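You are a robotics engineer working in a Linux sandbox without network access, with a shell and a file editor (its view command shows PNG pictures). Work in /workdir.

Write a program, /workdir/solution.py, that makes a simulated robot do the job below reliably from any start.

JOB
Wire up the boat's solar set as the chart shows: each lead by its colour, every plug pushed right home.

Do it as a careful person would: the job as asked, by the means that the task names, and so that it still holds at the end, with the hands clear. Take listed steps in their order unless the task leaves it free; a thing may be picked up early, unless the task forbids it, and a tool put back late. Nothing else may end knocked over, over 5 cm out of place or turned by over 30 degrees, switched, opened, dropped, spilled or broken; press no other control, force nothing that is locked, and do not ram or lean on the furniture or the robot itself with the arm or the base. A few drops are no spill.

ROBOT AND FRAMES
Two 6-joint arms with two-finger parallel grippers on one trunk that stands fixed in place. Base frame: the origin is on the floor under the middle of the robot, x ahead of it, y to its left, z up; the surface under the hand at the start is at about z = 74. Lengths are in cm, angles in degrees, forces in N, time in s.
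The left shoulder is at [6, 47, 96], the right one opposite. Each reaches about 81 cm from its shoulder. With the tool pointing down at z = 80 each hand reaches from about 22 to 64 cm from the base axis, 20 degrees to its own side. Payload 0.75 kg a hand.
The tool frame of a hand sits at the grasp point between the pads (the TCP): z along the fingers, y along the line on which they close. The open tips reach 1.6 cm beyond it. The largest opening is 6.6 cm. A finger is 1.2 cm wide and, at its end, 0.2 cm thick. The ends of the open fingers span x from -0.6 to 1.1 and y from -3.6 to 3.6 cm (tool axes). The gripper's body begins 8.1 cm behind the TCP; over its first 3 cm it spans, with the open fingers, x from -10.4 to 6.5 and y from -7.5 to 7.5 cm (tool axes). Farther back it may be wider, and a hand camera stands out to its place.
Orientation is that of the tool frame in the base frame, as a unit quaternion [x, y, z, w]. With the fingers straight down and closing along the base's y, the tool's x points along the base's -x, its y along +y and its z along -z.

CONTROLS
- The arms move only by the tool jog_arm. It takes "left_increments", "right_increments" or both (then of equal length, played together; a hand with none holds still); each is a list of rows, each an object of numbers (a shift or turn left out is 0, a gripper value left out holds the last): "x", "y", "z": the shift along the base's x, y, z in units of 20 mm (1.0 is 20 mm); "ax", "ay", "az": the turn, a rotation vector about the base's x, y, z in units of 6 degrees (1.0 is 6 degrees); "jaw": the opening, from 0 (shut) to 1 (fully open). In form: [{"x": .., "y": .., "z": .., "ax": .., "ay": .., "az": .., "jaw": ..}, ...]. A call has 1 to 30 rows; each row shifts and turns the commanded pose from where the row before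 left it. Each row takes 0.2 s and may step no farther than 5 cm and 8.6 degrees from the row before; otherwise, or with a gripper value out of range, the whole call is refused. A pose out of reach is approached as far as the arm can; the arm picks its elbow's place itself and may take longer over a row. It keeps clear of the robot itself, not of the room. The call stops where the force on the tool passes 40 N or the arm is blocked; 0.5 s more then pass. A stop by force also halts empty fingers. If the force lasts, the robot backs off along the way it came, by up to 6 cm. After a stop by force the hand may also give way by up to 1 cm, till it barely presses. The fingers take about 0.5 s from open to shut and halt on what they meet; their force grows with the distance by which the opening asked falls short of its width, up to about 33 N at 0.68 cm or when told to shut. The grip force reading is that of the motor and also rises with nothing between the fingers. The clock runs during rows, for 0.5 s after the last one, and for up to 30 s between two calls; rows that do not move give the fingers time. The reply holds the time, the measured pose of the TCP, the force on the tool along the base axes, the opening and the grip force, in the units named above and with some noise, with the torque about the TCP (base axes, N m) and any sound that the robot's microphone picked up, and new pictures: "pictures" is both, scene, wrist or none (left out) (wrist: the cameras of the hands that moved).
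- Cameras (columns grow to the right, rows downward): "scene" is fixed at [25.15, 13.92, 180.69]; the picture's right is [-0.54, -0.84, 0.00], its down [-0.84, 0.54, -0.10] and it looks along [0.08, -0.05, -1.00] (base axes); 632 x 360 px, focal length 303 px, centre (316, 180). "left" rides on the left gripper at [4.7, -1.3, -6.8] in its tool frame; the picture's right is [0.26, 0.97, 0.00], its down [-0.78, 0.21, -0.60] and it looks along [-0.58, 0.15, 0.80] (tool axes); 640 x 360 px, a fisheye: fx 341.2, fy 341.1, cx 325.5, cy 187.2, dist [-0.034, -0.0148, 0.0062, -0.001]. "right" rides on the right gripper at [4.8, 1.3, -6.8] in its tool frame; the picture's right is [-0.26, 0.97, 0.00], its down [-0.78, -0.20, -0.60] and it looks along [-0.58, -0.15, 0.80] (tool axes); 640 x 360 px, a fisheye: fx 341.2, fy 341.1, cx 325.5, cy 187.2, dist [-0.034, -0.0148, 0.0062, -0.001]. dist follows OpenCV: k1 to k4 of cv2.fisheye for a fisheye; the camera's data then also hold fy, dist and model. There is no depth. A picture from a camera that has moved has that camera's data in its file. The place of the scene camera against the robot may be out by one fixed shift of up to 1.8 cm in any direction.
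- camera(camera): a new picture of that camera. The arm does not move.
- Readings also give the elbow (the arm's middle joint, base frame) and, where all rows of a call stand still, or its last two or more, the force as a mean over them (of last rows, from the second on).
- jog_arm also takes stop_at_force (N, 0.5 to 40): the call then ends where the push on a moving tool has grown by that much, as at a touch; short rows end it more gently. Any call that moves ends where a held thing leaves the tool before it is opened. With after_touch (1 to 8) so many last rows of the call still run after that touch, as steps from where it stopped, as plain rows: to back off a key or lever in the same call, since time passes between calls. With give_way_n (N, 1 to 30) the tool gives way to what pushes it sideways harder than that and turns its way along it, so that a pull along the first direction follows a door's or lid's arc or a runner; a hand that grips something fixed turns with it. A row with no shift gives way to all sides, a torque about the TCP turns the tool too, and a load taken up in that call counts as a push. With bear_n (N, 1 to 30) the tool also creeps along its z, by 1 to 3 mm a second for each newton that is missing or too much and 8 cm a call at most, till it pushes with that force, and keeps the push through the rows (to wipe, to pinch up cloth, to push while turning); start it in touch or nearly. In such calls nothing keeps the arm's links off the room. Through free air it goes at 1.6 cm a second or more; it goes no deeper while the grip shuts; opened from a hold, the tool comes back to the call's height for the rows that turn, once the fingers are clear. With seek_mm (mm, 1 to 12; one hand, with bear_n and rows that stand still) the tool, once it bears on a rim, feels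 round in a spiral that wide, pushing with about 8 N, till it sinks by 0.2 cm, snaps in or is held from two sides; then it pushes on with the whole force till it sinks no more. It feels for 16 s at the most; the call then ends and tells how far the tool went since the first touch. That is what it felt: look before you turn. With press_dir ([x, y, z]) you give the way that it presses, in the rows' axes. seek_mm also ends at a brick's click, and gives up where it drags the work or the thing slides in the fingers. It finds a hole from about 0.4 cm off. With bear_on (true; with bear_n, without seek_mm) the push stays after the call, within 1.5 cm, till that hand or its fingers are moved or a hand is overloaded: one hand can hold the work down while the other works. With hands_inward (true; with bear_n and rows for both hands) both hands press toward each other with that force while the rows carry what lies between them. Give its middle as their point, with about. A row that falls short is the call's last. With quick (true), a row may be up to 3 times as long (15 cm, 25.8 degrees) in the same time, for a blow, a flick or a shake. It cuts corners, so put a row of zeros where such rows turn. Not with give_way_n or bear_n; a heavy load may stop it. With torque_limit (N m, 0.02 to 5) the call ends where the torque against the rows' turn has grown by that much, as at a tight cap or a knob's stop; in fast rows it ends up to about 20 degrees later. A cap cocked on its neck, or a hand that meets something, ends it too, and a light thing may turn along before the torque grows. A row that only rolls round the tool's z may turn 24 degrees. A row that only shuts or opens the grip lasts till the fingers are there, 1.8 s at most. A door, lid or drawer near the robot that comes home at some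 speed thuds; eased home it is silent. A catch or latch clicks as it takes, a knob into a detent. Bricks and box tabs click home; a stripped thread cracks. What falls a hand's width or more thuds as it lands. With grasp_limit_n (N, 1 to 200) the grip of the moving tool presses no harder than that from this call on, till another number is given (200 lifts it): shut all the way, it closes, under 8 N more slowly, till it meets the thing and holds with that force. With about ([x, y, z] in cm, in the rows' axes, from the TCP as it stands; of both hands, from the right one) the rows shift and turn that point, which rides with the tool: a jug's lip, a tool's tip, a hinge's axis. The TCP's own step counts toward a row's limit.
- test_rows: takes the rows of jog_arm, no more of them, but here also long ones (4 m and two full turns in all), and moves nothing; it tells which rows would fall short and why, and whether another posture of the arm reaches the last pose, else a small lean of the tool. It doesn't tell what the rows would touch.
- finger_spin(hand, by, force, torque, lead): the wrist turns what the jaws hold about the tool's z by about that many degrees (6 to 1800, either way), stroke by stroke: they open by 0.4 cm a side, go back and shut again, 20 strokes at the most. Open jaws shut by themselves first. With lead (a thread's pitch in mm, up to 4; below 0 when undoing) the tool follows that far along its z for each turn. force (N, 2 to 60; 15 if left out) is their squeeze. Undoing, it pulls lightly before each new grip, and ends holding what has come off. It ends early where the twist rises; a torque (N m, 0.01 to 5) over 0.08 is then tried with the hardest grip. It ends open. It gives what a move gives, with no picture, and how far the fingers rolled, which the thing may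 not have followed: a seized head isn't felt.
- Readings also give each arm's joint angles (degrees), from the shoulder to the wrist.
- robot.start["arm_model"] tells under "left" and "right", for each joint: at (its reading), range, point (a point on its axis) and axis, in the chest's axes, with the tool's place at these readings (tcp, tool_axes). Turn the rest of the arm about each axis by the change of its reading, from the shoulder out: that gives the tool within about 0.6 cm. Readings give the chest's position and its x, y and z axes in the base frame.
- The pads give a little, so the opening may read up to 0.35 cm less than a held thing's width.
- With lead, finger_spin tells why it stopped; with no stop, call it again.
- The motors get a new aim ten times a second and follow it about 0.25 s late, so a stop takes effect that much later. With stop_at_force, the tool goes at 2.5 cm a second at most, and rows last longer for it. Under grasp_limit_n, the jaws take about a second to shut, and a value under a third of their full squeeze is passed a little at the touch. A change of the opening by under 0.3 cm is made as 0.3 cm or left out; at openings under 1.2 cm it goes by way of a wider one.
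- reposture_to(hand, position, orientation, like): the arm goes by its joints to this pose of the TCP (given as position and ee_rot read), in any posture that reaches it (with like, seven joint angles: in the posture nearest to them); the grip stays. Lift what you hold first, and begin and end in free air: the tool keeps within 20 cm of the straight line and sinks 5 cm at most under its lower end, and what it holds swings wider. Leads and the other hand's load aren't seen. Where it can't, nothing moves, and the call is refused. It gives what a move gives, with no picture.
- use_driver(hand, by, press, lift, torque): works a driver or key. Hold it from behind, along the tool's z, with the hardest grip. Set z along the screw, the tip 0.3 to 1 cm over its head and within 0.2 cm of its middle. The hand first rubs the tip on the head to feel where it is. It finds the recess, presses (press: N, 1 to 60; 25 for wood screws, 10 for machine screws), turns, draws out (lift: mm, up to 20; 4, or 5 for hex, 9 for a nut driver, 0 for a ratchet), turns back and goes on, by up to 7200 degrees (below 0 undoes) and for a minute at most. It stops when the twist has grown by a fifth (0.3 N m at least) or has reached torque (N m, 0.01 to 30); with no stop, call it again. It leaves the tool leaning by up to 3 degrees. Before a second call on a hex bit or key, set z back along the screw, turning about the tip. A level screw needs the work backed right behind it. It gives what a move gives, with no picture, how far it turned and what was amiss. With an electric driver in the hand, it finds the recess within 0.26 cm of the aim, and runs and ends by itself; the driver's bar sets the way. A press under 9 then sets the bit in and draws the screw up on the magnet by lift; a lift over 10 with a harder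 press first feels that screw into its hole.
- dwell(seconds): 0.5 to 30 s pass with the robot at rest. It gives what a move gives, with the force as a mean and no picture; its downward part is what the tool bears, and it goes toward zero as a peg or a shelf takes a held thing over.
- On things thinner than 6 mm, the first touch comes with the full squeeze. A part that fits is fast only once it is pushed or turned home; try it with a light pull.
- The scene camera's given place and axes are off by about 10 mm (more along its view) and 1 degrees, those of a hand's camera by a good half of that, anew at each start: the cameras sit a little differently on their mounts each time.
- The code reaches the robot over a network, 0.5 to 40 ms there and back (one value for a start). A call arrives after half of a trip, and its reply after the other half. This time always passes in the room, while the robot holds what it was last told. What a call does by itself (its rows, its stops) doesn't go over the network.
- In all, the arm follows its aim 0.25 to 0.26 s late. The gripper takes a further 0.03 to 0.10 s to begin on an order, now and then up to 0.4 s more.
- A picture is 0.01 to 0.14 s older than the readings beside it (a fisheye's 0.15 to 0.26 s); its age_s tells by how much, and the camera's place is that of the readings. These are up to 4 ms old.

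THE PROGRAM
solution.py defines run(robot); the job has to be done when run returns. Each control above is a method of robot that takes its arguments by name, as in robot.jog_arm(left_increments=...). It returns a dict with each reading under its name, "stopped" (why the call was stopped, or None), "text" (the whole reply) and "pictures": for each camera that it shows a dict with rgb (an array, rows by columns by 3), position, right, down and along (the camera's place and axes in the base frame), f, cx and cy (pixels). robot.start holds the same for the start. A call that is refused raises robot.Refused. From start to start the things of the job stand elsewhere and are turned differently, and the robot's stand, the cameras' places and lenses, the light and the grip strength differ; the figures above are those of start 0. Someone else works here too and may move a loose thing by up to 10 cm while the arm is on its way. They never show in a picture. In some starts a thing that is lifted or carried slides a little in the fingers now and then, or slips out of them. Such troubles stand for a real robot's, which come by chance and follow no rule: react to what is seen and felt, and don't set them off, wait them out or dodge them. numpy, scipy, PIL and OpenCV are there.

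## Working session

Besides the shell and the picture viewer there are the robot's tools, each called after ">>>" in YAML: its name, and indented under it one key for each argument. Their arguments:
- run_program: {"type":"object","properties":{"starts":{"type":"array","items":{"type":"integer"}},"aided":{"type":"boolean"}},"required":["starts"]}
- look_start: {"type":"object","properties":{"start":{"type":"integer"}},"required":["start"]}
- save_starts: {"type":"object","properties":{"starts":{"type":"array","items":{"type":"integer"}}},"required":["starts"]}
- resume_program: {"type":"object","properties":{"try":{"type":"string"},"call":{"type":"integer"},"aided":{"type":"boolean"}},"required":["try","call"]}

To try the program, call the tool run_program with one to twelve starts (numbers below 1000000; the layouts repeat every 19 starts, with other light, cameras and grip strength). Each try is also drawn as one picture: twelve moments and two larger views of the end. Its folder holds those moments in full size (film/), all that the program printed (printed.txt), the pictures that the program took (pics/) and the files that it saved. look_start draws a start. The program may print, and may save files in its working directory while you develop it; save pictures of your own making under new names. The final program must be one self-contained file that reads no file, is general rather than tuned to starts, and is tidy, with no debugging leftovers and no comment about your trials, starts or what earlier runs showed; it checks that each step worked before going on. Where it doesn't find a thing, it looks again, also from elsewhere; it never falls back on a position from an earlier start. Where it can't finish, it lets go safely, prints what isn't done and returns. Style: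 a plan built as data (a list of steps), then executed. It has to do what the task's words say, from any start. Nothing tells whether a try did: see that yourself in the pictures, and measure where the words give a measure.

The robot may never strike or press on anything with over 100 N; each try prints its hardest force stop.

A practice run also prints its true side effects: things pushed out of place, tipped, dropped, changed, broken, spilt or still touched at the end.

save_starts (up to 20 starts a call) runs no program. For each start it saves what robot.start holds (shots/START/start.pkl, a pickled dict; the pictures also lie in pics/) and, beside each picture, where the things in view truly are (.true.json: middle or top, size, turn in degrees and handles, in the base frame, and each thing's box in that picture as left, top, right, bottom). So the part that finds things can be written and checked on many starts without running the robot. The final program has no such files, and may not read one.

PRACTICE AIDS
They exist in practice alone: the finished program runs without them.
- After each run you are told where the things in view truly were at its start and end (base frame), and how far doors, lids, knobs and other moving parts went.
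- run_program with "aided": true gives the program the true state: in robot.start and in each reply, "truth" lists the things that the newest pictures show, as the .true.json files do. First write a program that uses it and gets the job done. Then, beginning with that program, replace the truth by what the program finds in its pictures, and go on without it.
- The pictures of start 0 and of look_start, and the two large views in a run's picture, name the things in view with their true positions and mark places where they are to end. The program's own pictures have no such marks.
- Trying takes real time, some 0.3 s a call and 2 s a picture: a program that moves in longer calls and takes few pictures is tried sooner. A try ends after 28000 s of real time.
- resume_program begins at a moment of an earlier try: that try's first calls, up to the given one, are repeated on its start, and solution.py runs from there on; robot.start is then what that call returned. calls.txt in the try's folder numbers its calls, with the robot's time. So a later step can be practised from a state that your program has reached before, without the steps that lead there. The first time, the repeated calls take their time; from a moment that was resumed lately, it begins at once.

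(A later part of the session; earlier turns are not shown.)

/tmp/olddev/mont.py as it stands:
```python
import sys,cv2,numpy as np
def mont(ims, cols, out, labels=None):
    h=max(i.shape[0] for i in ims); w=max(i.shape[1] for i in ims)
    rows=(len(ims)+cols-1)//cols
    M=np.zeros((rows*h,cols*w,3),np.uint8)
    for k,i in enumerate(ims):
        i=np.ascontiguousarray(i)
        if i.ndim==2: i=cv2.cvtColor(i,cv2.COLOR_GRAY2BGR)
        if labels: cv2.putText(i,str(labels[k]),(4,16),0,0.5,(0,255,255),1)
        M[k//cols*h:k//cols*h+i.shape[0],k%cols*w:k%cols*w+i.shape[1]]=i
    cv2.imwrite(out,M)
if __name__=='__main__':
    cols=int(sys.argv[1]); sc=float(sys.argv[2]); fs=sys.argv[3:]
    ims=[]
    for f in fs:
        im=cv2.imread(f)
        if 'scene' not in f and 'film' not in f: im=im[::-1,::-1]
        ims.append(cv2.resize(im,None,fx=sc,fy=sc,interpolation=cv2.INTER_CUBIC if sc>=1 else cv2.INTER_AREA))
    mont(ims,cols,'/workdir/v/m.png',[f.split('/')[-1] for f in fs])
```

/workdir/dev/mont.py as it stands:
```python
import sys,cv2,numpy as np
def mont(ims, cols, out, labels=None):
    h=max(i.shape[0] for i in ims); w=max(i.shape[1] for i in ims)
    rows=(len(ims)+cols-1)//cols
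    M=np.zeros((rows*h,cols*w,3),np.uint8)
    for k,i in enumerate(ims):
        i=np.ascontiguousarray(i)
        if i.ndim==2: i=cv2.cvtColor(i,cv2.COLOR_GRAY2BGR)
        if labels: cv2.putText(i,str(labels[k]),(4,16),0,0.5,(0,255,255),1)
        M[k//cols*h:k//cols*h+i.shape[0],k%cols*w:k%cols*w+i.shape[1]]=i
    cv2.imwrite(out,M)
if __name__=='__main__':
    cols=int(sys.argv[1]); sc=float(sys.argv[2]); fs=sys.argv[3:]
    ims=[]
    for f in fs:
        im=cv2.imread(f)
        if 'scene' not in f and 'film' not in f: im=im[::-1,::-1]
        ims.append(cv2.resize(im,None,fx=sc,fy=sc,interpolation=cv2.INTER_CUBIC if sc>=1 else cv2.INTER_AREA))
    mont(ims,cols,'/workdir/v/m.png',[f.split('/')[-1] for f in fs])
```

```bash
cd /workdir; cat solution.py | sed -n 1,600p
```

```text
"""Wire up the boat's solar set: five leads, ten plugs, each pushed in till it clicks.

Lengths are in cm. The rings printed round the sockets and the hands' own fingertips serve to
calibrate joints and hand cameras; all moves are planned in the frame that this gives.
"""
from collections import namedtuple
from contextlib import suppress
from itertools import combinations, permutations, product

import cv2
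import numpy as np
from scipy.optimize import least_squares
from scipy.spatial.transform import Rotation

# The sockets: how far left of the controller's middle, a light (1) or dark (-1) ring, the device's height.
Socket = namedtuple("Socket", "left shade height")
SOCKETS = {
    "solar panel OUT": Socket(30.25, 1, 7.3),
    "battery pack OUT": Socket(19.0, 1, 10.4),
    "controller PANEL": Socket(8.3, -1, 7.8),
    "controller BATTERY": Socket(2.8, -1, 7.8),
    "controller LOAD A": Socket(-2.8, -1, 7.8),
    "controller LOAD B": Socket(-8.3, -1, 7.8),
    "aerator POWER": Socket(-17.0, -1, 7.8),
    "fish finder POWER": Socket(-26.0, 1, 7.8),
    "fish finder SONAR": Socket(-31.6, 1, 7.8),
    "transducer SIGNAL": Socket(-41.7, 1, 7.8),
}

# The leads: the chart's two sockets, the pin's length, and the tint against the table
# (log red over green, log yellow over blue).
Lead = namedtuple("Lead", "sockets pin tint")
LEADS = {
    "yellow": Lead(("solar panel OUT", "controller PANEL"), 1.0, (0.13, 1.25)),
    "red": Lead(("battery pack OUT", "controller BATTERY"), 1.0, (1.05, 0.5)),
    "green": Lead(("controller LOAD A", "aerator POWER"), 1.0, (-0.6, 0.1)),
    "blue": Lead(("controller LOAD B", "fish finder POWER"), 1.0, (-0.4, -0.95)),
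    "grey": Lead(("fish finder SONAR", "transducer SIGNAL"), 3.0, (-0.07, -0.19)),
}
COLOUR_OF = {name: colour for colour, lead in LEADS.items() for name in lead.sockets}
PARTNER = {one: other for lead in LEADS.values() for one, other in permutations(lead.sockets)}

TABLE = 74.0
SOCKET_LEVEL = TABLE + 4.48
CABLE_REACH = 25.0                     # how far a plug may lie from the socket of its other end
RING = 0.96                            # radius of the ring round a socket
BODY = np.array([1.49, 0.74, 0.74])    # half sizes of a plug's body; its pin points along x
BODY_ROUNDING = 0.27
RESTING = TABLE + BODY[2]              # height of the middle of a plug that lies on the table
FINGERTIP = np.array([1.0, 0.0, 1.6])  # rear corner of a finger's end, tool frame
FINGER_FRONT = np.linspace([0, 0, 1.6], [-2.55, 0, -4.4], 25)    # its front edge, which flares
HAND_SIDE = np.linspace([-10.4, 7.5, -7.5], [4, 7.5, -7.5], 25)  # lower edge of the gripper's body
PITCH = 25.0                           # the fingers lean forward: more reach, and the socket in view
PITCHES = (PITCH, 18, 11)              # the leans that serve to push a plug in
FULL_OPENING = 6.6
NARROWEST, WIDEST = 1.15, 1.65         # the opening with a plug held squarely
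EMPTY = 0.2                            # below this the fingers hold nothing
EASY_POSTURE = np.radians([0, 10, 90, 0, 60, 0])
SLACK = np.radians([0.28, 0.68, 0.45, 0.05, 0.05, 0.05])    # lag of each joint by its friction
STIFFNESS = np.degrees([1.5, 4.6, 3.6, 1.0, 2.5, 0.3])      # N m per radian
# Likely errors of an arm: six joint zeros, then its camera's shift and turn on the mount.
ERROR_SPREAD = np.r_[np.radians([1, 1, 1, 3, 3, 3]), [0.6] * 3, np.radians([0.7] * 3)]
# Where a hand looks for the devices from: x, y to its own side, z and pitch.
LOOKOUTS = ((31, 37, 94, 12), (29, 23, 94, 10), (30, 8, 94, 12),
            (30, 2, 94, 25), (38, 16, 92, 25), (38, 30, 92, 25), (28, 44, 96, 30))
HARDEST_PUSH = 24                      # N
TRIES = 9
UP = np.array([0.0, 0.0, 1.0])

Pose = namedtuple("Pose", "p R")


class Trouble(Exception):
    """A step has not worked out."""


# ---------------------------------------------------------------- geometry

def turn(vector):
    vector = np.asarray(vector, float)
    return Rotation.from_rotvec(vector.reshape(-1, 3)).as_matrix().reshape(vector.shape + (3,))


def turn_vector(matrix):
    return Rotation.from_matrix(matrix).as_rotvec()


def angle_between(first, second):
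    return np.degrees(np.linalg.norm(turn_vector(first @ second.T)))


def unit(vectors):
    return vectors / np.linalg.norm(vectors, axis=-1, keepdims=True)


def compose(outer, inner):
    return Pose(outer.p + outer.R @ inner.p, outer.R @ inner.R)


def inverse(pose):
    return Pose(-pose.R.T @ pose.p, pose.R.T)


def shifted(pose, shift):
    return Pose(pose.p + shift, pose.R)


def rolled(pose, roll):
    return Pose(pose.p, pose.R @ turn([np.radians(roll), 0, 0]))


def distance(first, second):
    return np.linalg.norm(first.p - second.p)


def level(heading):
    return turn(np.radians(heading) * UP)


def heading_of(pose):
    return np.degrees(np.arctan2(pose.R[1, 0], pose.R[0, 0]))


def tool_axes(heading, pitch):
    """Fingers down, leaning forward by pitch, closing across the heading."""
    return level(heading) @ turn([0, np.radians(180 - pitch), 0])


# ---------------------------------------------------------------- arms

class Chain:
    """Kinematics of one arm."""
    JOINTS = [0, 1, 3, 4, 5, 6]

    def __init__(self, start, side):
        model = start["arm_model"][side]
        origin, axes = np.array(start["chest position"]), np.array(start["chest axes"])
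        self.zero = np.radians(model["at"])[self.JOINTS]
        self.limits = np.radians(model["range"])[self.JOINTS]
        self.points = np.array(model["point"])[self.JOINTS] @ axes + origin
        self.axes = unit(np.array(model["axis"])[self.JOINTS] @ axes)
        self.tool = Pose(np.array(model["tcp"]) @ axes + origin,
                         Rotation.from_matrix((np.array(model["tool_axes"]) @ axes).T).as_matrix())

    def links(self, q):
        """Shift and turn of each link, for one posture or for rows of them."""
        p, R = np.zeros(3), np.eye(3)
        for point, step in zip(self.points, np.moveaxis(turn(self.axes * (q - self.zero)[..., None]), -3, 0)):
            p, R = p + R @ point - R @ step @ point, R @ step
            yield Pose(p, R)

    def pose(self, q):
        *_, last = self.links(q)
        return compose(last, self.tool)

    def jacobian(self, q):
        links = list(self.links(q))
        tcp = compose(links[-1], self.tool).p
        axes = np.array([link.R @ axis for link, axis in zip(links, self.axes)])
        points = np.array([link.p + link.R @ point for link, point in zip(links, self.points)])
        return np.vstack([np.cross(axes, tcp - points).T, axes.T])

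    def solve(self, goal, q):
        weight = np.repeat([1.0, 20.0], 3)
        for _ in range(40):
            now = self.pose(q)
            miss = weight * np.r_[goal.p - now.p, turn_vector(goal.R @ now.R.T)]
            if np.abs(miss).max() < 1e-3:
                break
            J = weight[:, None] * self.jacobian(q)
            q = q + np.clip(np.linalg.solve(J.T @ J + 0.1 * np.eye(6), J.T @ miss), -0.3, 0.3)
        return q


class Arm:
    """One arm with its camera. Commands make up for the joints' errors, friction and sag."""

    def __init__(self, robot, side):
        self.robot, self.side = robot, side
        self.sign = 1 if side == "left" else -1
        self.chain = Chain(robot.start, side)
        self.errors = np.zeros(12)
        self.lag, self.sag = np.zeros(6), np.zeros(6)
        self.read(robot.start)
        self.aim = self.q.copy()
        picture = robot.start["pictures"].get(side) or robot.camera(camera=side)["pictures"][side]
        self.lens = Lens(picture)
        axes = Rotation.from_matrix(np.array([picture[k] for k in ("right", "down", "along")]).T)
        self.mount = compose(inverse(self.chain.pose(self.q)), Pose(np.array(picture["position"]), axes.as_matrix()))
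        self.fingertips = None

    def read(self, reply):
        self.reply = reply
        position, rotation, angles, self.opening = (
            reply[f"{self.side}_{name}"] for name in ("position", "ee_rot", "joint angles", "opening"))
        self.q = self.chain.solve(Pose(np.array(position), Rotation.from_quat(rotation).as_matrix()),
                                  np.radians(angles)[Chain.JOINTS])

    @property
    def pose(self):
        return self.chain.pose(self.q + self.errors[:6])

    def posture(self, pose, near):
        return self.chain.solve(pose, near + self.errors[:6]) - self.errors[:6]

    def camera_in_tool(self, errors):
        return Pose(self.mount.p + errors[6:9], turn(errors[9:]) @ self.mount.R)

    def camera(self, q, errors):
        return compose(self.chain.pose(q + errors[:6]), self.camera_in_tool(errors))

    def strain(self, pose):
        """0 for an easy pose; it grows near the end of the reach, a straight wrist or a joint's stop."""
        wrist = compose(inverse(self.chain.tool), Pose(self.chain.points[4], np.eye(3)))
        stretch = np.linalg.norm(compose(pose, wrist).p - self.chain.points[1])
        if stretch > 59:
            return 3 * (stretch - 54.5)
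        q = self.posture(pose, EASY_POSTURE)
        bend = np.degrees(q[4]) * np.cos(q[3])
        room = np.degrees(np.minimum(q - self.chain.limits[:, 0], self.chain.limits[:, 1] - q)).min()
        return max(stretch - 54.5, 0) + max(17 - bend, 0) / 2.5 + max(10 - room, 0)

    def jog(self, rows):
        try:
            self.read(self.robot.jog_arm(**{f"{self.side}_increments": rows}))
        except self.robot.Refused as refusal:
            return f"the move is refused ({refusal})"
        return "a pose is out of reach" if "out of reach" in self.reply["text"] else self.reply["stopped"]

    def send(self, aims, opening=None):
        """Command these joint aims in turn; tell why the arm stopped short, if it did."""
        rows, last = [], self.chain.pose(self.aim)
        for aim in aims:
            pose = self.chain.pose(aim)
            step = np.r_[(pose.p - last.p) / 2, np.degrees(turn_vector(pose.R @ last.R.T)) / 6]
            parts = int(max(np.linalg.norm(step[:3]) / 2.2, np.linalg.norm(step[3:]) / 1.3)) + 1
            row = dict(zip(("x", "y", "z", "ax", "ay", "az"), map(float, step / parts)))
            if opening is not None:
                row["jaw"] = float(opening / FULL_OPENING)
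            rows += [row] * parts
            last = pose
        self.aim = aims[-1]
        for first in range(0, len(rows), 30):
            stopped = self.jog(rows[first:first + 30])
            if stopped:
                self.aim, self.lag = self.q.copy(), np.zeros(6)
                return stopped
        return None

    def move(self, *poses, step=3.0, rest=0, opening=None):
        """Go through the poses in straight lines, step cm to a row, and rest for so many rows."""
        aims, q, last = [], self.q, self.pose
        for pose in poses:
            shift, swing = pose.p - last.p, turn_vector(pose.R @ last.R.T)
            count = int(max(np.linalg.norm(shift) / step, np.degrees(np.linalg.norm(swing)) / 6)) + 1
            for share in np.arange(1, count + 1) / count:
                after = self.posture(Pose(last.p + share * shift, turn(share * swing) @ last.R), q)
                self.lag = np.where(np.abs(after - q) > np.radians(0.03), np.sign(after - q) * SLACK, self.lag)
                q = after
                aims.append(q + self.lag + self.sag)
            last = pose
        stopped = self.send(aims + aims[-1:] * rest, opening)
        if stopped:
            raise Trouble(stopped)
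        self.sag = self.aim - self.q - self.lag

    def press(self, pose, point, direction, force):
        """Aim at the pose, and beyond it by as much as the joints yield to a push at the point;
        tell whether something snapped."""
        q = self.posture(pose, self.q)
        J = self.chain.jacobian(q + self.errors[:6])
        self.lag = np.sign(np.linalg.solve(J, np.r_[direction, 0, 0, 0])) * SLACK
        load = np.r_[direction, np.cross(pose.R @ point, direction)] * force / 100
        self.send([q + self.lag + self.sag + J.T @ load / STIFFNESS] * 2)
        return "snap" in self.reply["text"]

    def set_opening(self, opening):
        self.send([self.aim] * 4, opening)

    def look(self):
        return View(self, self.robot.camera(camera=self.side)["pictures"][self.side]["rgb"])


# ---------------------------------------------------------------- pictures

class Lens:
    """A fisheye."""

    def __init__(self, picture):
        self.focus = np.array([picture["f"], picture["fy"]])
        self.centre = np.array([picture["cx"], picture["cy"]])
        self.bending = [*picture["dist"][::-1], 1.0]

    def pixels(self, points):
        radius = np.hypot(points[..., 0], points[..., 1]) + 1e-9
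        angle = np.minimum(np.arctan2(radius, points[..., 2]), 1.5)
        scale = angle * np.polyval(self.bending, angle ** 2) / radius
        return points[..., :2] * scale[..., None] * self.focus + self.centre

    def rays(self, pixels):
        flat = (pixels - self.centre) / self.focus
        angle = radius = np.linalg.norm(flat, axis=-1, keepdims=True) + 1e-9
        for _ in range(8):
            angle = radius / np.polyval(self.bending, angle ** 2)
        return np.concatenate([flat * np.sin(angle) / radius, np.cos(angle)], -1)


def sample(image, pixels, outside=np.nan):
    grid = pixels.reshape(len(pixels), -1, 2).astype(np.float32)
    values = cv2.remap(image, grid, None, cv2.INTER_LINEAR, borderValue=(outside,) * 3)
    return values.reshape(pixels.shape[:-1] + image.shape[2:])


def peaks(score, least, apart):
    """Columns and rows of the local maxima, the best first."""
    rows, columns = np.nonzero((score >= cv2.dilate(score, np.ones((apart, apart)))) & (score > least))
    return np.c_[columns, rows][np.argsort(-score[rows, columns])]


class View:
    """A hand camera's picture with the posture that it was taken in."""

    def __init__(self, arm, rgb):
        self.arm, self.lens, self.q, self.opening = arm, arm.lens, arm.q, arm.opening
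        self.rgb = np.asarray(rgb, np.float32)
        self.light = np.log(self.rgb[..., :2].mean(2) + 15)

    def likeness(self, colour):
        """For each pixel, from 0 to 1, how much it looks like this lead."""
        red, green, blue = cv2.split(self.rgb)
        green = np.where(green > 248, np.maximum(green, 1.2 * blue), green)    # overexposed table
        red = np.where(red > 248, np.maximum(red, 1.13 * green), red)
        r, g, b = np.log([red + 8, green + 8, blue + 8])
        tint = cv2.GaussianBlur(np.dstack([r - g, (r + g) / 2 - b]), (0, 0), 0.7)
        bright = np.max([red, green, blue], 0)
        floor = np.s_[:len(bright) // 3]    # the camera hangs upside down
        table = np.percentile(bright[floor], 70)
        tint -= np.median(tint[floor][bright[floor] > 0.7 * table], 0)
        wanted = np.array(LEADS[colour].tint)
        along = tint @ wanted / (wanted @ wanted)
        across = np.abs(tint @ [wanted[1], -wanted[0]]) / (wanted @ wanted)
        match = np.clip(np.minimum(along - 0.7 * across - 0.15, 2.6 - along) / 0.45, 0, 1)
        darkest = 0.22 if colour == "grey" else 0.1    # shadows and the fingers are tinted grey too
        return np.float32(match * np.clip((bright / table - darkest) / 0.12, 0, 1))

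    @property
    def camera(self):
        return self.arm.camera(self.q, self.arm.errors)

    def pixels(self, points):
        camera = self.camera
        return self.lens.pixels((points - camera.p) @ camera.R)

    def on_plane(self, pixels, point, normal):
        camera = self.camera
        rays = self.lens.rays(pixels) @ camera.R.T
        return camera.p + rays * ((point - camera.p) @ normal / (rays @ normal))[..., None]

    def behind_finger(self, points):
        """Which of these points are covered by the finger on the camera's side while it holds a plug."""
        camera, eye = self.camera, self.arm.camera_in_tool(self.arm.errors)
        rays = (points - camera.p) @ camera.R @ eye.R.T
        share = (FINGERTIP[0] - eye.p[0]) / rays[:, 0]
        _, y, z = (eye.p + share[:, None] * rays).T
        return ((self.opening < WIDEST) & (share < 1.02) & (z < FINGERTIP[2] + 0.1)
                & (y * np.sign(eye.p[1]) > self.opening / 2 - 0.1))


def find_rings(view, face, width, height, shade, least):
    """Pixels of socket rings within so much of the face's origin, in its y-z plane."""
    scale = 12
    across, up = np.meshgrid(*(np.arange(-int(scale * (h + 1.2)), int(scale * (h + 1.2)) + 1) / scale
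                               for h in (width, height)))
    points = face.p + across[..., None] * face.R[:, 1] + up[..., None] * face.R[:, 2]
    patch = cv2.GaussianBlur(sample(view.light, view.pixels(points)), (5, 5), 0.8)
    slopes = np.nan_to_num(np.gradient(patch))
    slopes /= np.hypot(*slopes) + 0.012
    offsets = np.mgrid[-14:15, -14:15] / scale
    radius = np.hypot(*offsets) + 1e-9
    rim = np.exp(-((radius - RING) / 0.08) ** 2)
    score = sum(cv2.filter2D(slope, -1, -shade * offset / radius * rim / rim.sum(), borderType=cv2.BORDER_CONSTANT)
                for slope, offset in zip(slopes, offsets))
    found = (fit_ring(view, Pose(points[row, column], face.R), shade) for column, row in peaks(score, least, 25))
    return [pixel for pixel in found if pixel is not None]


def fit_ring(view, guess, shade):
    """The pixel of a ring's centre, from the part of its rim that shows; None for no ring."""
    angles = np.linspace(0, 2 * np.pi, 48, endpoint=False)
    spokes = np.cos(angles)[:, None] * guess.R[:, 1] + np.sin(angles)[:, None] * guess.R[:, 2]
    radii = RING + np.linspace(-0.3, 0.3, 31)
    profiles = sample(view.rgb[..., :2].mean(2), view.pixels(guess.p + radii[:, None] * spokes[:, None]))
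    drop = np.nan_to_num(shade * (profiles[:, :-4] - profiles[:, 4:]))
    near = np.abs(np.arange(drop.shape[1]) - drop.argmax(1)[:, None]) <= 5
    weights = np.maximum(drop - 0.6 * drop.max(1, keepdims=True), 0) * near + 1e-9
    rim = weights @ radii[2:-2] / weights.sum(1)
    terms = np.c_[np.cos(angles), np.sin(angles), np.ones(48)]
    clear = drop.max(1) > max(0.3 * np.percentile(drop.max(1), 70), 3)
    circle = np.array([0, 0, RING])
    for tolerance in (0.2, 0.1, 0.06, 0.04, 0.03, 0.03):
        trust = clear / (1 + ((rim - terms @ circle) / tolerance) ** 2) ** 2
        circle = np.linalg.solve(terms.T * trust @ terms + 0.01 * np.eye(3),
                                 terms.T * trust @ rim + [0, 0, 0.01 * RING])
    if np.mean(clear & (np.abs(rim - terms @ circle) < 0.05)) < 0.55 or abs(circle[2] - RING) > 0.12:
        return None
    return view.pixels(guess.p + guess.R[:, 1:] @ circle[:2])


def outline(plug, eye):
    """Points and outward normals of a plug body's outline, seen from the eye."""
    eye = (eye - plug.p) @ plug.R
    core = BODY - BODY_ROUNDING
    points, normals = [], []
    for along, sides in ((0, [1, 2]), (1, [0, 2]), (2, [0, 1])):
        for signs in ((-1, -1), (-1, 1), (1, -1), (1, 1)):
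            if np.sum(signs * eye[sides] > BODY[sides]) == 1:
                edge = np.zeros((7 if along else 14, 3))
                edge[:, along] = np.linspace(-core[along], core[along], len(edge))
                edge[:, sides] = signs * core[sides]
                normal = unit(np.cross(np.eye(3)[along], edge - eye))
                normal *= np.sign(normal[:, sides] @ signs)[:, None]
                points.append(edge + BODY_ROUNDING * normal)
                normals.append(normal)
    angles = np.linspace(0, 2 * np.pi, 16, endpoint=False)[:, None]
    for signs in product((-1, 1), repeat=3):    # the rounded corners
        ray = unit(signs * core - eye)
        across = unit(np.cross(ray, [0, 1, 0]))
        normal = np.cos(angles) * across + np.sin(angles) * np.cross(ray, across)
        normals.append(normal[(normal * signs > 0).all(1)])
        points.append(signs * core + BODY_ROUNDING * normals[-1])
    points, normals = np.vstack(points), np.vstack(normals)
    tail = np.outer(np.linspace(-BODY[0], -4, 12), [1, 0, 0])
    clear = np.linalg.norm(np.cross(unit(points - eye)[:, None], tail - eye), axis=2).min(1) > 0.45
    return plug.p + points[clear] @ plug.R.T, normals[clear] @ plug.R.T


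def fit_plug(view, likeness, guess, spread):
    """Lay a plug's outline on the picture, from a guess that is good to the spread (cm and degrees
    along the plug's axes). Gives its pose and the share of the outline that the picture bears out."""
    camera, plug = view.camera, guess
    scale = view.lens.focus[0] / np.linalg.norm(guess.p - camera.p)
    firmness = np.diag(np.r_[spread[:3], np.radians(spread[3:])] ** -2.0)
    for reach in np.maximum(scale * np.array([0.4, 0.4, 0.3, 0.2, 0.15, 0.1, 0.1]), 3):
        points, normals = outline(plug, camera.p)
        shown = ~view.behind_finger(points)
        points, normals = points[shown], normals[shown]
        pixels = view.pixels(points)
        outward = unit(view.pixels(points + 0.01 * normals) - pixels)
        steps = np.arange(-reach - 1, reach + 1.1, 0.5)
        lines = pixels[:, None] + steps[:, None] * outward[:, None]
        like, shades = sample(likeness, lines), sample(view.rgb, lines)
        drop = np.nan_to_num(like[:, :-4] - like[:, 4:])
        near = np.abs(np.arange(drop.shape[1]) - drop.argmax(1)[:, None]) <= 3
        change = np.nan_to_num(((shades[:, :-4] - shades[:, 4:]) ** 2).sum(2)) * near
        weights = np.maximum(change - 0.4 * change.max(1, keepdims=True), 0) + 1e-9
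        off = weights @ steps[2:-2] / weights.sum(1)
        clear = drop.max(1) > 0.2
        trust = clear / (1 + (off / (reach / 4)) ** 2)
        J = scale * np.c_[normals @ guess.R, np.cross(points - plug.p, normals) @ guess.R]
        back = np.r_[(guess.p - plug.p) @ guess.R, turn_vector(guess.R @ plug.R.T) @ guess.R]
        step = np.linalg.solve(J.T * trust @ J + firmness, J.T * trust @ off + firmness @ back)
        plug = Pose(plug.p + guess.R @ step[:3], turn(guess.R @ step[3:]) @ plug.R)
    return plug, np.mean(clear & (np.abs(off) < max(1.2, 0.05 * scale)))


def best_fit(view, likeness, *tiers):
    """The best fit from tiers of guesses, each with its spread and a handicap for its looseness."""
    best, most = None, -1
    for guesses, spread, handicap in tiers:
        for guess in guesses if most < 1 - handicap else ():
            plug, support = fit_plug(view, likeness, guess, spread)
            if support - handicap > most:
                best, most = plug, support - handicap
    return best, most


def fit_lying(view, likeness, guess, doubt):
    """A plug on the table: flat as a rule, but its cable may hold it raised or rolled."""
    ray = (view.camera.p - guess.p) / (view.camera.p - guess.p)[2]
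    flat = [shifted(guess, ahead * doubt * guess.R[:, 0]) for ahead in (0, 0.7, -0.7)]
    askew = [rolled(shifted(guess, rise * ray), roll) for rise, roll in product((0.3, 1.3), (0, -25, 25))]
    return best_fit(view, likeness,
                    (flat, [doubt, doubt, 0.05, 1, 1, 5 + 10 * doubt], 0),
                    (askew, [doubt, doubt, 0.5, 15, 8, 15], 0.25))


def fit_held(view, colour, as_taken):
    """Where the plug sits between the fingers now, in the tool's frame; it may have slid or tipped."""
    before = compose(view.arm.pose, as_taken)
    slid = [shifted(before, before.R @ [slide, 0, -drop]) for slide, drop in product((0, -0.5, 0.5), (0, 0.4))]
    tipped = [Pose(plug.p, plug.R @ turn([0, np.radians(tip), 0])) for plug, tip in product(slid, (0, 12, -12))]
    plug, support = best_fit(view, view.likeness(colour),
                             ([before], [0.1, 0.04, 0.05, 0.5, 0.5, 0.5], 0),
                             (slid, [0.4, 0.04, 0.3, 0.5, 1, 0.5], 0.05),
                             (tipped, [0.4, 0.04, 0.3, 0.5, 6, 0.5], 0.13))
    if support < 0.45:
        raise Trouble("the plug is not to be made out between the fingers")
    return compose(inverse(view.arm.pose), plug)


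def distinct(fits):
    """The best fit of each plug, the surest first."""
    kept = []
    for plug, support in sorted(fits, key=lambda fit: -fit[1]):
        if all(distance(plug, other) > 1.7 for other, _ in kept):
            kept.append((plug, support))
    return kept


def find_plugs(view, colour, row):
    """The plugs of this colour that lie on the table, each with its support in the picture."""
    likeness, scale = view.likeness(colour), 8
    ground = np.dstack(np.meshgrid(np.arange(0, 45, 1 / scale), np.arange(-35, 35, 1 / scale), 0.0))
    ground += np.r_[view.camera.p[:2], RESTING]
    layers = [sample(likeness, view.pixels(ground + height * UP)) for height in (-0.5, 0.5)]
    footprint = np.nan_to_num(np.min(layers, 0))
    footprint[(row.gap(ground) < 0.3) | (np.abs(ground[..., 1]) > 64)] = 0
    cells = np.dstack(np.meshgrid(*[np.arange(-22, 23) / scale] * 2))
    headings, scores = np.arange(-90, 90, 10), []
    for heading in headings:
        beyond = (np.abs(cells @ level(heading)[:2, :2]) - BODY[:2]).max(2)
        inside, around = beyond < -0.1, (beyond > 0.2) & (beyond < 0.7)
        scores.append(cv2.filter2D(footprint, -1, inside / inside.sum() - around / around.sum()))

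    def shown(points):
        return np.nan_to_num(sample(likeness, view.pixels(points)), nan=0.5) * (row.gap(points) > 2.5)
    plugs = []
    for column, line in peaks(np.max(scores, 0), 0.4, 2 * scale + 1)[:4]:
        heading = headings[np.argmax([score[line, column] for score in scores])]
        plug, support = fit_lying(view, likeness, Pose(ground[line, column], level(heading)), 1.0)
        fan = np.array([level(a)[:, 0] for a in heading_of(plug) + np.arange(-40, 41, 1.5)])
        fan = (LEADS[colour].pin + np.arange(2.4, 5, 0.3))[:, None, None] * fan
        cable = [shown(plug.p - 0.45 * UP + way * fan).max(1).mean() for way in (1, -1)]
        if cable[0] > cable[1] + 0.8 * plug.R[0, 0]:
            plug = Pose(plug.p, plug.R @ level(180))
        sleeve = shown(plug.p - np.outer(np.linspace(1.9, 2.7, 5), plug.R[:, 0]))
        if support > 0.5 and sleeve.mean() > 0.4:
            plugs.append((plug, support))
    return distinct(plugs)


def find_fingertips(views):
    """Pixels of the two open fingers' rear corners: the fingers alone stay dark in all views."""
    arm = views[0].arm
    image = cv2.GaussianBlur(np.max([view.rgb.max(2) for view in views], 0), (0, 0), 0.7)
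    corners = []
    for side in (-1, 1):
        edge = FINGERTIP + [[0, side * FULL_OPENING / 2, 0], [0, side * (FULL_OPENING / 2 + 1), -1]]
        tip, behind = arm.lens.pixels((edge - arm.mount.p) @ arm.mount.R)
        left, top = np.maximum(tip - 65, 0).astype(int)
        window = image[top:top + 130, left:left + 130]
        dark, bright = np.percentile(window, [2, 75])
        _, labels, stats, _ = cv2.connectedComponentsWithStats(np.uint8(window < 0.7 * dark + 0.3 * bright))
        finger = np.argwhere(labels == 1 + stats[1:, cv2.CC_STAT_AREA].argmax())[:, ::-1] + [left, top]
        corner = np.float32([[finger[(finger @ (tip - behind)).argmax()]]])
        corners.append(cv2.cornerSubPix(image, corner, (6, 6), (1, 1), (3, 30, 0.01))[0, 0])
    return np.array(corners)


# ---------------------------------------------------------------- calibration

class Row:
    """The devices' common front, fitted together with the arms' errors to all rings seen."""

    def __init__(self, arms):
        self.arms = arms
        self.place = None    # x, y and heading of the controller's front
        self.sightings = {arm: [] for arm in arms}

    def socket(self, name, place=None):
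        """A socket's mouth, with x pointing into it."""
        x, y, heading = self.place if place is None else place
        axes = level(heading)
        return Pose(np.array([x, y, SOCKET_LEVEL]) + SOCKETS[name].left * axes[:, 1], axes)

    def gap(self, points):
        """How far in front of the devices these points are."""
        face = self.socket("controller BATTERY")
        return (face.p - points) @ face.R[:, 0]

    def clearance(self, tool, edges):
        """How near these edges of a hand come to the front of any device that stands as high as they."""
        points, axes = tool.p + edges @ tool.R.T, level(self.place[2])
        lefts, _, heights = np.array(list(SOCKETS.values())).T
        beside = np.abs(((points[:, :2] - self.place[:2]) @ axes[:2, 1])[:, None] - lefts) < 5.5
        return self.gap(points[points[:, 2] < TABLE + (heights * beside).max(1)]).min(initial=np.inf)

    def recognise(self, views):
        """Search one arm's views for the pattern of the sockets, wherever the row may stand."""
        rings = []
        for view in views:
            for shade in (1, -1):
                pixels = []
                for ahead in np.arange(12.0, 42.0, 3.0):
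                    face = Pose(np.r_[view.camera.p[:2] + [ahead, 0], SOCKET_LEVEL], np.eye(3))
                    for pixel in find_rings(view, face, 30, 3.5, shade, 0.55):
                        if all(np.linalg.norm(pixel - other) > 5 for other in pixels):
                            pixels.append(pixel)
                rings += [(view, shade, pixel) for pixel in pixels]
        if not rings:
```

```bash
cd /workdir; sed -n 600,1134p solution.py
```

```text
        if not rings:
            return False
        spots = np.array([view.on_plane(pixel, SOCKET_LEVEL * UP, UP)[:2] for view, _, pixel in rings])
        offsets, shades, _ = np.array(list(SOCKETS.values())).T
        alike = np.array([shade for _, shade, _ in rings])[:, None] == shades
        best = (0,)
        for heading in np.arange(-20, 21, 2.0):
            axes = level(heading)[:2, :2]
            origins = (spots @ axes)[:, None] - offsets[:, None] * [0, 1]
            for origin in origins[alike]:
                match = alike * np.maximum(1 - (((origins - origin) / [3.5, 2.5]) ** 2).sum(2), 0)
                if match.max(1).sum() > best[0]:
                    best = (match.max(1).sum(), match, np.r_[axes @ origin, heading])
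        _, match, place = best
        named = [(view.q, list(SOCKETS)[row.argmax()], pixel)
                 for (view, _, pixel), row in zip(rings, match) if row.any()]
        if len({SOCKETS[name].shade for _, name, _ in named}) < 2 or len({name for _, name, _ in named}) < 4:
            return False
        self.place = place if self.place is None else self.place
        self.sightings[views[0].arm] = named
        self.adjust()
        return True

    def observe(self, view, names):
        """Look for these sockets' rings where they should be, and learn from those found."""
        found = {}
        for name in names:
            socket = self.socket(name)
            if unit(socket.p - view.camera.p) @ socket.R[:, 0] > 0.45:
                for pixel in find_rings(view, socket, 0.8, 0.8, SOCKETS[name].shade, 0.4)[:1]:
                    found[name] = pixel
                    self.sightings[view.arm].append((view.q, name, pixel))
        if found:
            self.adjust()
        return found

    def misses(self, arm, errors, place):
        """What this arm's rings and fingertips are off by, in units of their likely error."""
        misses = [errors / ERROR_SPREAD]
        if arm.fingertips is not None:
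            camera = arm.camera_in_tool(errors)
            tips = FINGERTIP + np.outer([-0.5, 0.5], [0, FULL_OPENING, 0])
            misses.append((arm.lens.pixels((tips - camera.p) @ camera.R) - arm.fingertips).ravel() / 0.5)
        if self.sightings[arm]:
            postures, names, pixels = zip(*self.sightings[arm])
            cameras = arm.camera(np.array(postures), errors)
            mouths = {name: self.socket(name, place).p for name in set(names)}
            points = np.einsum("ni,nij->nj", [mouths[name] for name in names] - cameras.p, cameras.R)
            spread = np.hypot(0.5, 20 / np.linalg.norm(points, axis=1, keepdims=True))
            off = (arm.lens.pixels(points) - pixels) / spread
            misses.append((off / (1 + (off ** 2).sum(1, keepdims=True) / 9) ** 0.3).ravel())
        return np.concatenate(misses)

    def adjust(self):
        def misses(values):
            return np.concatenate([self.misses(arm, errors, values[:3])
                                   for arm, errors in zip(self.arms, values[3:].reshape(-1, 12))])
        guess = np.concatenate([self.place] + [arm.errors for arm in self.arms])
        values = least_squares(misses, guess, x_scale=np.r_[1, 1, 1, ERROR_SPREAD, ERROR_SPREAD], ftol=1e-4).x
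        self.place = values[:3]
        for arm, errors in zip(self.arms, values[3:].reshape(-1, 12)):
            arm.errors = errors


# ---------------------------------------------------------------- grips

# The arm, how far its fingers lean forward and sideways, and where they take hold against the usual place.
Grip = namedtuple("Grip", "arm pitch roll offset")
USUAL = (0.0, 0.0, 0.0)
# To shift a plug that is hard to get at, the fingers also take it higher up, by its nose or by its sleeve.
OFFSETS = (USUAL, (0.0, 0.0, 0.35), (0.9, 0.0, 0.35), (-2.5, 0.0, 0.0))


def holding(pitch):
    """A plug's pose in the tool's frame when it is gripped as meant."""
    axes = tool_axes(0, pitch)
    corner = [np.interp(pitch, [11, PITCH], [-0.75, -0.25]), 0, -0.54]
    return inverse(Pose(corner - axes @ FINGERTIP, axes))


def grasp_pose(plug, grip):
    """The tool round a plug that lies on the table, its fingertips just clear of the top."""
    axes = level(heading_of(plug))
    lowest = RESTING + 0.9 * np.sin(np.radians(abs(grip.roll)))
    middle = np.r_[plug.p[:2], max(plug.p[2] - 0.25, lowest)]
    return compose(rolled(Pose(middle + axes @ grip.offset, axes), grip.roll), inverse(holding(grip.pitch)))


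def drawn_back(tool, along, backward=0.0):
    """The tool drawn back along its fingers, and backward on the level."""
    return shifted(tool, -along * tool.R[:, 2] - backward * unit(np.cross(tool.R[:, 1], UP)))


def home_pose(socket, roll, held):
    """The tool when the plug that it holds is right home, rolled about its pin by so much."""
    return compose(rolled(shifted(socket, -BODY[0] * socket.R[:, 0]), roll), inverse(held))


def hand_edges(opening):
    """The fingers' outer front edges, which flare sideways as they do forward, and the body's sides."""
    fingers = FINGER_FRONT + np.outer(opening / 2 + 0.2 - FINGER_FRONT[:, 0], [0, 1, 0])
    edges = np.vstack([fingers, HAND_SIDE])
    return np.vstack([edges, edges * [1, -1, 1]])


def closeness(points, plug):
    """1 where one of the points is right over the plug, falling to 0 as all are well aside."""
    return np.exp(-((np.reshape(points, (-1, 3)) - plug.p)[:, :2] ** 2).sum(1) / 9).max(initial=0)


def cheapest(options):
    """Of tuples that begin with a cost, the rest of the cheapest."""
    return min(options, key=lambda option: option[0])[1:]


# ---------------------------------------------------------------- the job

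class Job:
    def __init__(self, robot):
        self.arms = [Arm(robot, "left"), Arm(robot, "right")]
        self.row = Row(self.arms)
        self.loose = {colour: [] for colour in LEADS}    # plugs last seen on the table
        self.last_place = {}                             # where a plug of each colour last was
        self.tried = {name: [] for name in SOCKETS}      # grips tried on each socket's plug
        self.filled = set()                              # sockets whose plug is home
        self.clicked = set()                             # those of them that were heard to click
        self.unsure = set()                              # sockets in which a plug may hang part way
        self.working = self.arms[0]
        self.carrying = None                             # the socket whose plug is in the hand, and the grip

    # -------- getting about

    def park(self, arm):
        here = arm.pose
        arm.move(shifted(here, max(90 - here.p[2], 0) * UP),
                 Pose(np.array([32, arm.sign * 44, 98]), tool_axes(0, 10)), step=4, opening=FULL_OPENING)

    def use(self, arm):
        if self.working is not arm:
            self.park(self.working)
        self.working = arm

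    def travel(self, arm, goal, **how):
        """Over the cables and the plugs in their sockets to a pose, and come to rest there."""
        self.use(arm)
        here = arm.pose
        if np.linalg.norm((goal.p - here.p)[:2]) > 4:
            height = max(83.5, min(here.p[2], goal.p[2]))
            arm.move(*(shifted(pose, max(height - pose.p[2], 0) * UP) for pose in (here, goal)), **how)
        arm.move(goal, rest=2, **how)

    def before_row(self, gap, left, height):
        """The place so far in front of the devices and to the left of the controller's middle."""
        axes = level(self.row.place[2])
        return Pose(np.r_[self.row.place[:2], height] + axes @ [-gap, left, 0], axes)

    def viewpoint(self, grasp):
        """Where the open hand stands to look at a plug before it comes down on it."""
        tool = drawn_back(grasp, 6.5, 2.5)
        cramped = max(1 - self.row.clearance(tool, hand_edges(FULL_OPENING)), 0)
        return shifted(tool, -cramped * level(self.row.place[2])[:, 0])

    def look(self, arm):
        view = arm.look()
        rings = self.row.observe(view, [name for name in SOCKETS if name not in self.filled])
        return view, rings

    # -------- finding things

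    def survey(self):
        """Find the row of sockets and the plugs, calibrating each arm on the way."""
        self.park(self.arms[1])
        for arm in self.arms:
            self.use(arm)
            views = self.find_row(arm)
            for view in views:
                self.row.observe(view, SOCKETS)
            for offset, heading in ((11, -15), (29, 10)):
                spot = self.before_row(14, arm.sign * offset - 3, 85)
                self.travel(arm, Pose(spot.p, tool_axes(arm.sign * heading, PITCH)))
                views.append(self.look(arm)[0])
            for colour in LEADS:
                self.remember(colour, [one for view in views for one in find_plugs(view, colour, self.row)])

    def find_row(self, arm):
        """Look along the table from on high till the sockets are recognised; gives the views."""
        self.park(arm)
        views = []
        for x, y, z, pitch in LOOKOUTS:
            arm.move(Pose(np.array([x, arm.sign * y, z]), tool_axes(0, pitch)), rest=3)
            views.append(arm.look())
            if len(views) >= 3:
                arm.fingertips = find_fingertips(views)
                if self.row.recognise(views):
                    return views
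        raise Trouble("the sockets are not to be seen")

    def still_loose(self, colour):
        return len(set(LEADS[colour].sockets) - self.filled)

    def remember(self, colour, found):
        """Keep the likeliest of the plugs found and remembered; tell whether all of them are sure."""
        kept = distinct(found + [(plug, 0.65) for plug in self.loose[colour]])[:self.still_loose(colour)]
        self.loose[colour] = [plug for plug, _ in kept]
        return sum(support > 0.7 for _, support in kept) == self.still_loose(colour)

    def forget(self, colour, plug):
        self.loose[colour] = [other for other in self.loose[colour] if distance(other, plug) > 2]
        self.last_place[colour] = plug.p

    def search(self, name):
        """Sweep the table for the loose plugs of this socket's lead, the likeliest places first."""
        colour, found = COLOUR_OF[name], []
        around = self.last_place.get(colour, self.before_row(9, SOCKETS[name].left, RESTING).p)
        spots = [self.before_row(gap, left, 90).p for left in np.arange(-52, 50, 11.0) for gap in (15, 26)]
        spots.sort(key=lambda spot: np.linalg.norm(spot + [9, 0, 0] - around))
        for spot in [spot for spot in spots if abs(spot[1]) < 58][:12]:
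            arm = self.arms[0] if spot[1] > 0 else self.arms[1]
            self.travel(arm, Pose(spot, tool_axes(0, 10)), opening=FULL_OPENING)
            found += find_plugs(self.look(arm)[0], colour, self.row)
            self.loose[colour] = []
            if self.remember(colour, found):
                break
        if not found:
            self.unsure.add(name)
            raise Trouble(f"no loose {colour} plug is to be seen")

    def plug_for(self, name):
        """Of the lead's loose plugs, the one on this socket's side."""
        towards = self.row.socket(name).p - self.row.socket(PARTNER[name]).p
        return max(self.loose[COLOUR_OF[name]], key=lambda plug: plug.p @ towards, default=None)

    # -------- choosing an order and a grip

    def cable_track(self, name):
        """Where the cable will hang from this socket, as far as the middle of its lead."""
        socket, other = self.row.socket(name), self.row.socket(PARTNER[name])
        share = np.linspace(0, 0.5, 20)[:, None]
        depth = 2 * BODY[0] + (60 - 0.9 * distance(other, socket)) * share * (1 - share)
        return socket.p - depth * socket.R[:, 0] + (other.p - socket.p) * share ** 2 * (3 - 2 * share)

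    def best_order(self):
        """The sockets lead by lead, so that few cables come to hang over plugs still to be fetched."""
        plugs = {name: self.plug_for(name) for name in SOCKETS}
        overhang = {(one, later): closeness(self.cable_track(one), plugs[later]) if plugs[later] else 0
                    for one, later in permutations(SOCKETS, 2)}

        def bother(order):
            way = np.abs(np.diff([SOCKETS[name].left for name in ("transducer SIGNAL",) + order])).sum()
            return sum(overhang[pair] for pair in combinations(order, 2)) + way / 500
        orders = (sum(pairs, ()) for leads in permutations(LEADS.values())
                  for pairs in product(*(permutations(lead.sockets) for lead in leads)))
        return min(orders, key=bother)

    def seating(self, arm, held, name):
        """The strain of bringing a held plug into a socket, and the roll about its pin that eases it most."""
        socket, options = self.row.socket(name), []
        for roll in -arm.sign * np.arange(0, 21, 5):
            home = home_pose(socket, roll, held)
            start = shifted(home, -(LEADS[COLOUR_OF[name]].pin + 3.5) * socket.R[:, 0])
            cramped = max(0.3 - self.row.clearance(home, FINGER_FRONT), 0)
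            options.append((max(arm.strain(home), arm.strain(start)) + 40 * cramped + abs(roll) / 10, roll))
        return min(options)

    def choose_grip(self, plug, name):
        """The easiest grip, and whether it serves for the socket too or only to lay the plug better."""
        tried = self.tried[name]
        onward = {(arm, pitch): self.seating(arm, holding(pitch), name)[0]
                  for arm, pitch in product(self.arms, PITCHES)}
        by_stages = min(onward.values()) + 5
        options = []
        for grip in map(Grip._make, product(self.arms, PITCHES + (0,), (0, -8, 8, -16, 16), OFFSETS)):
            arm, pitch, roll, offset = grip
            rest = onward.get((arm, pitch), np.inf) if offset == USUAL else np.inf
            grasp = grasp_pose(plug, grip)
            strain = max(arm.strain(grasp), arm.strain(self.viewpoint(grasp)))
            cramped = max(0.5 - self.row.clearance(grasp, hand_edges(2.3)), 0)
            oddness = (PITCH - pitch) / 14 + abs(roll) / 6 + OFFSETS.index(offset) / 4
            staleness = tried.count(grip) / 2 + 2 * sum(other.offset == offset for other in tried)
            cost = strain + 4 * cramped + oddness + staleness + min(rest, by_stages)
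            options.append((cost, grip, rest < by_stages))
        return cheapest(options)

    # -------- one plug

    def connect(self, name):
        """Fetch the plug that belongs in this socket and push it in, by stages if it lies awkwardly."""
        if name in self.unsure and self.press_home(name):
            self.filled.add(name)
        self.unsure.discard(name)
        if name in self.filled:
            return
        for _ in range(3):
            plug, grip, direct = self.approach(name)
            self.tried[name].append(grip)
            held = self.pick(plug, grip, name)
            if direct:
                self.insert(grip.arm, held, name)
                return
            self.lay_down(name, grip)
            self.tried[name].clear()
        raise Trouble("the plug does not come to lie within easy reach")

    def approach(self, name):
        """Bring a hand over the plug, following it if it has been moved; gives the plug and its grip."""
        colour = COLOUR_OF[name]
        for _ in range(5):
            missing = len(self.loose[colour]) < self.still_loose(colour)
            if missing:
                self.search(name)
            expected = self.plug_for(name)
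            grip, direct = self.choose_grip(expected, name)
            self.travel(grip.arm, self.viewpoint(grasp_pose(expected, grip)), opening=FULL_OPENING)
            view, _ = self.look(grip.arm)
            found = find_plugs(view, colour, self.row)
            self.forget(colour, expected)
            self.remember(colour, found)
            for plug, _ in found:
                if distance(plug, expected) < 2.5 and plug.R[:, 0] @ expected.R[:, 0] > np.cos(np.radians(20)):
                    return plug, grip, direct
            if missing and all(distance(plug, expected) > 2.5 for plug, _ in found):
                return expected, grip, direct    # hidden from here, though the search has just seen it
        raise Trouble("the plug is not where it was seen")

    def pick(self, plug, grip, name):
        """Take a plug off the table; gives its pose in the tool's frame."""
        arm, colour, grasp = grip.arm, COLOUR_OF[name], grasp_pose(plug, grip)
        arm.set_opening(0)    # come down shut and open over the plug, to part the cables that hang there
        arm.move(drawn_back(grasp, 5.5))
        arm.move(drawn_back(grasp, 2.0), step=1.5)
        arm.set_opening(3.2)
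        view, _ = self.look(arm)
        plug, support = fit_lying(view, view.likeness(colour), plug, 0.3)
        if support < 0.4:
            raise Trouble("the plug is not under the fingers")
        grasp = grasp_pose(plug, grip)
        arm.move(drawn_back(grasp, 1.6), rest=2, opening=2.3)
        for gap in (0.9, 0.35, 0.0):
            arm.move(drawn_back(grasp, gap), step=1)
            if arm.pose.p[2] > drawn_back(grasp, gap).p[2] + 0.35 + 0.2 * gap:
                raise Trouble("something is in the way of the fingers")
        held = compose(inverse(arm.pose), plug)
        arm.set_opening(0)
        if grip.offset == USUAL or arm.opening < EMPTY:
            self.check_grip(arm)
        self.forget(colour, plug)
        self.carrying = name, grip
        arm.move(drawn_back(arm.pose, 3), step=1)
        return Pose(held.p * [1, 0, 1], holding(grip.pitch).R)

    @staticmethod
    def check_grip(arm):
        if not NARROWEST < arm.opening < WIDEST:
            raise Trouble(f"the fingers stand {arm.opening:.1f} cm apart, so they hold no plug squarely")

    def insert(self, arm, held, name):
        """Bring the held plug to its socket, push it home and let go."""
        pin, socket = LEADS[COLOUR_OF[name]].pin, self.row.socket(name)
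        axis, as_taken = socket.R[:, 0], held
        _, roll = self.seating(arm, held, name)
        self.travel(arm, shifted(home_pose(socket, roll, held), -(pin + 3.5) * axis), step=2)
        for nudge in (0, 0, 0.2, -0.2):
            socket, held = self.line_up(arm, name, roll, held, as_taken)
            home = home_pose(shifted(socket, nudge * UP), roll, held)
            for gap in (1.9, 1.4, 0.9, 0.5, 0.2):
                arm.move(shifted(home, -(pin + gap) * axis))
            if self.push(arm, home, held, pin):
                self.filled.add(name)
                self.clicked.add(name)
                self.let_go(arm)
                return
            arm.move(arm.pose)
            arm.move(shifted(home, -(pin + 3) * axis), step=0.7)
        raise Trouble("the plug does not click in")

    def line_up(self, arm, name, roll, held, as_taken):
        """Look at plug and socket from close in front, peering round the fingers if they hide the ring;
        gives the socket as seen and the plug's pose in the tool's frame."""
        colour, socket = COLOUR_OF[name], self.row.socket(name)
        home = home_pose(socket, roll, held)
        for peer in (0, 0.6, 1.0):
            aside = peer * (-arm.sign * home.R[:, 1] - 0.6 * UP)
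            arm.move(shifted(home, aside - (LEADS[colour].pin + 2.2) * socket.R[:, 0]), step=1, rest=2)
            self.check_grip(arm)
            view, rings = self.look(arm)
            held, socket = fit_held(view, colour, as_taken), self.row.socket(name)
            if name in rings:
                socket = Pose(view.on_plane(rings[name], socket.p, socket.R[:, 0]), socket.R)
            planned, home = home, home_pose(socket, roll, held)
            slide, _, rise = (held.p - as_taken.p) @ as_taken.R
            if (slide > 0.6 or rise < -0.5 or angle_between(held.R, as_taken.R) > 14
                    or self.row.clearance(home, FINGER_FRONT) < 0.1 or arm.strain(home) > 5):
                raise Trouble("the plug has slipped too far in the fingers")
            if name in rings and distance(home, planned) < 0.5 and angle_between(home.R, planned.R) < 4:
                break
        return socket, held

    @staticmethod
    def push(arm, home, held, pin):
        """Push a plug straight on into its socket, ever harder; tell whether it clicked."""
        axis = compose(home, held).R[:, 0]
        force, left = 0, (home.p - arm.pose.p) @ axis
        while force <= HARDEST_PUSH:
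            snapped = arm.press(shifted(home, (0.25 - left) * axis), held.p, axis, force)
            if snapped:
                return True
            before, left = left, (home.p - arm.pose.p) @ axis
            if before - left < 0.12:
                force += 4
            on_the_rim = force > 16 and left > pin - 0.4
            if on_the_rim or left < -0.6 or arm.opening < NARROWEST or arm.reply["stopped"]:
                break
        return False

    def let_go(self, arm):
        """Take the load off, open a little and draw the fingers out."""
        self.carrying = None
        with suppress(Trouble):
            arm.move(arm.pose)
        arm.set_opening(2.6)
        arm.move(drawn_back(arm.pose, 4.5), step=1.5)

    def lay_down(self, name, grip):
        """Lay the held plug on a free place in front of its socket, within its cable's reach."""
        arm, colour = grip.arm, COLOUR_OF[name]
        taken = [plug.p - back * plug.R[:, 0] for plugs in self.loose.values() for plug in plugs for back in (0, 4, 8)]
        taken += [point for other in self.filled for point in self.cable_track(other)] + [self.last_place[colour]]
        options = []
        for gap, aside in product((7, 10, 13), range(-15, 16, 3)):
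            spot = self.before_row(gap, SOCKETS[name].left + aside, RESTING)
            taut = max(distance(spot, self.row.socket(PARTNER[name])) - CABLE_REACH, 0)
            strain = arm.strain(grasp_pose(spot, grip))
            options.append((strain + 2 * taut + 4 * closeness(taken, spot) + (gap + abs(aside)) / 6, spot))
        spot, = cheapest(options)
        grasp = grasp_pose(spot, grip)
        withdrawal = max(LEADS[colour].pin + 4 - self.row.gap(arm.pose.p), 0)
        arm.move(shifted(arm.pose, -withdrawal * spot.R[:, 0]), step=1)
        self.travel(arm, drawn_back(grasp, 3), step=2)
        arm.move(drawn_back(grasp, 0.2), step=1)
        self.loose[colour].insert(0, spot)
        self.let_go(arm)

    def press_home(self, name):
        """Feel for a plug in its socket and press till it gives no more; tell whether it is there."""
        socket, options = self.row.socket(name), []
        for arm, pitch in product(self.arms, PITCHES):
            strain, roll = self.seating(arm, holding(pitch), name)
            options.append((strain + (PITCH - pitch) / 14, arm, holding(pitch), roll))
        arm, held, roll = cheapest(options)
        home, axis, out = home_pose(socket, roll, held), socket.R[:, 0], 0
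        for _ in range(8):
            grasp = shifted(home, -out * axis)
            self.travel(arm, drawn_back(grasp, 3.5), opening=2.6)
            for gap in (1.8, 0.6, 0.0):
                arm.move(drawn_back(grasp, gap), step=1)
            arm.set_opening(0)
            taken, there = arm.pose, arm.opening > NARROWEST
            for force in (8, 16, 20, HARDEST_PUSH) if there else ():
                if arm.press(shifted(arm.pose, 0.25 * axis), held.p, axis, force):
                    self.clicked.add(name)
                near_the_face = (arm.pose.p - home.p) @ axis > 0.45
                if near_the_face or arm.reply["stopped"] or (force >= 16 and name in self.clicked):
                    break
            given = (arm.pose.p - taken.p) @ axis
            self.let_go(arm)
            if there and out == 0 and abs(given) < 0.25:
                return True
            out = 0 if there else out + 1.5
            if out > LEADS[COLOUR_OF[name]].pin:
                return False
        return name in self.clicked

    def secure(self, name):
        """Make sure that a plug is right home, and put it in anew if it is not there."""
        if name in self.filled and not self.press_home(name):
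            print(f"The {COLOUR_OF[name]} plug has come out of {name}.")
            self.filled.remove(name)
            self.clicked.discard(name)
        self.connect(name)

    def recover(self):
        """Get the working hand empty and up; a plug that is lost or stuck at its socket may hang in it."""
        arm = self.working
        if self.carrying and arm.opening > EMPTY:
            with suppress(Trouble):
                self.lay_down(*self.carrying)
                return
        if self.carrying:
            name, _ = self.carrying
            self.last_place[COLOUR_OF[name]] = arm.pose.p
            if distance(arm.pose, self.row.socket(name)) < LEADS[COLOUR_OF[name]].pin + 5:
                self.unsure.add(name)
        with suppress(Trouble):
            self.let_go(arm)

    def clear(self):
        for arm in sorted(self.arms, key=lambda arm: arm is not self.working):
            self.park(arm)


# ---------------------------------------------------------------- the plan

def make_plan(job):
    """Every plug into its socket, then once along the row to press each again."""
    order = job.best_order()
    along_row = sorted(order, key=lambda name: SOCKETS[name].left, reverse=SOCKETS[order[-1]].left > 0)
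    return [("connect", name) for name in order] + [("secure", name) for name in along_row]


def execute(job, plan):
    """Do the steps in turn, each anew after trouble; tell whether all of them were done."""
    done = 0
    for action, *details in plan:
        for _ in range(TRIES):
            try:
                getattr(job, action)(*details)
                done += 1
                break
            except Trouble as trouble:
                print(f"{' '.join([action, *details])}: {trouble}")
                job.recover()
    return done == len(plan)


def run(robot):
    job = Job(robot)
    if execute(job, [("survey",)]):
        execute(job, make_plan(job))
    if not execute(job, [("clear",)]):
        print("Not done: the hands are not clear.")
    for name in SOCKETS:
        if name not in job.filled:
            print(f"Not done: the {COLOUR_OF[name]} plug is not in {name}.")
        elif name not in job.clicked:
            print(f"Not sure: the {COLOUR_OF[name]} plug in {name} gives no more, but no click was heard.")
```

```bash
cd /workdir; P=runs/029_start3002/pics; python3 dev/mont.py 2 1.0 $P/055_right.png $P/081_right.png $P/083_right.png $P/101_right.png $P/130_right.png $P/242_right.png
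```

```text
(no output)
```

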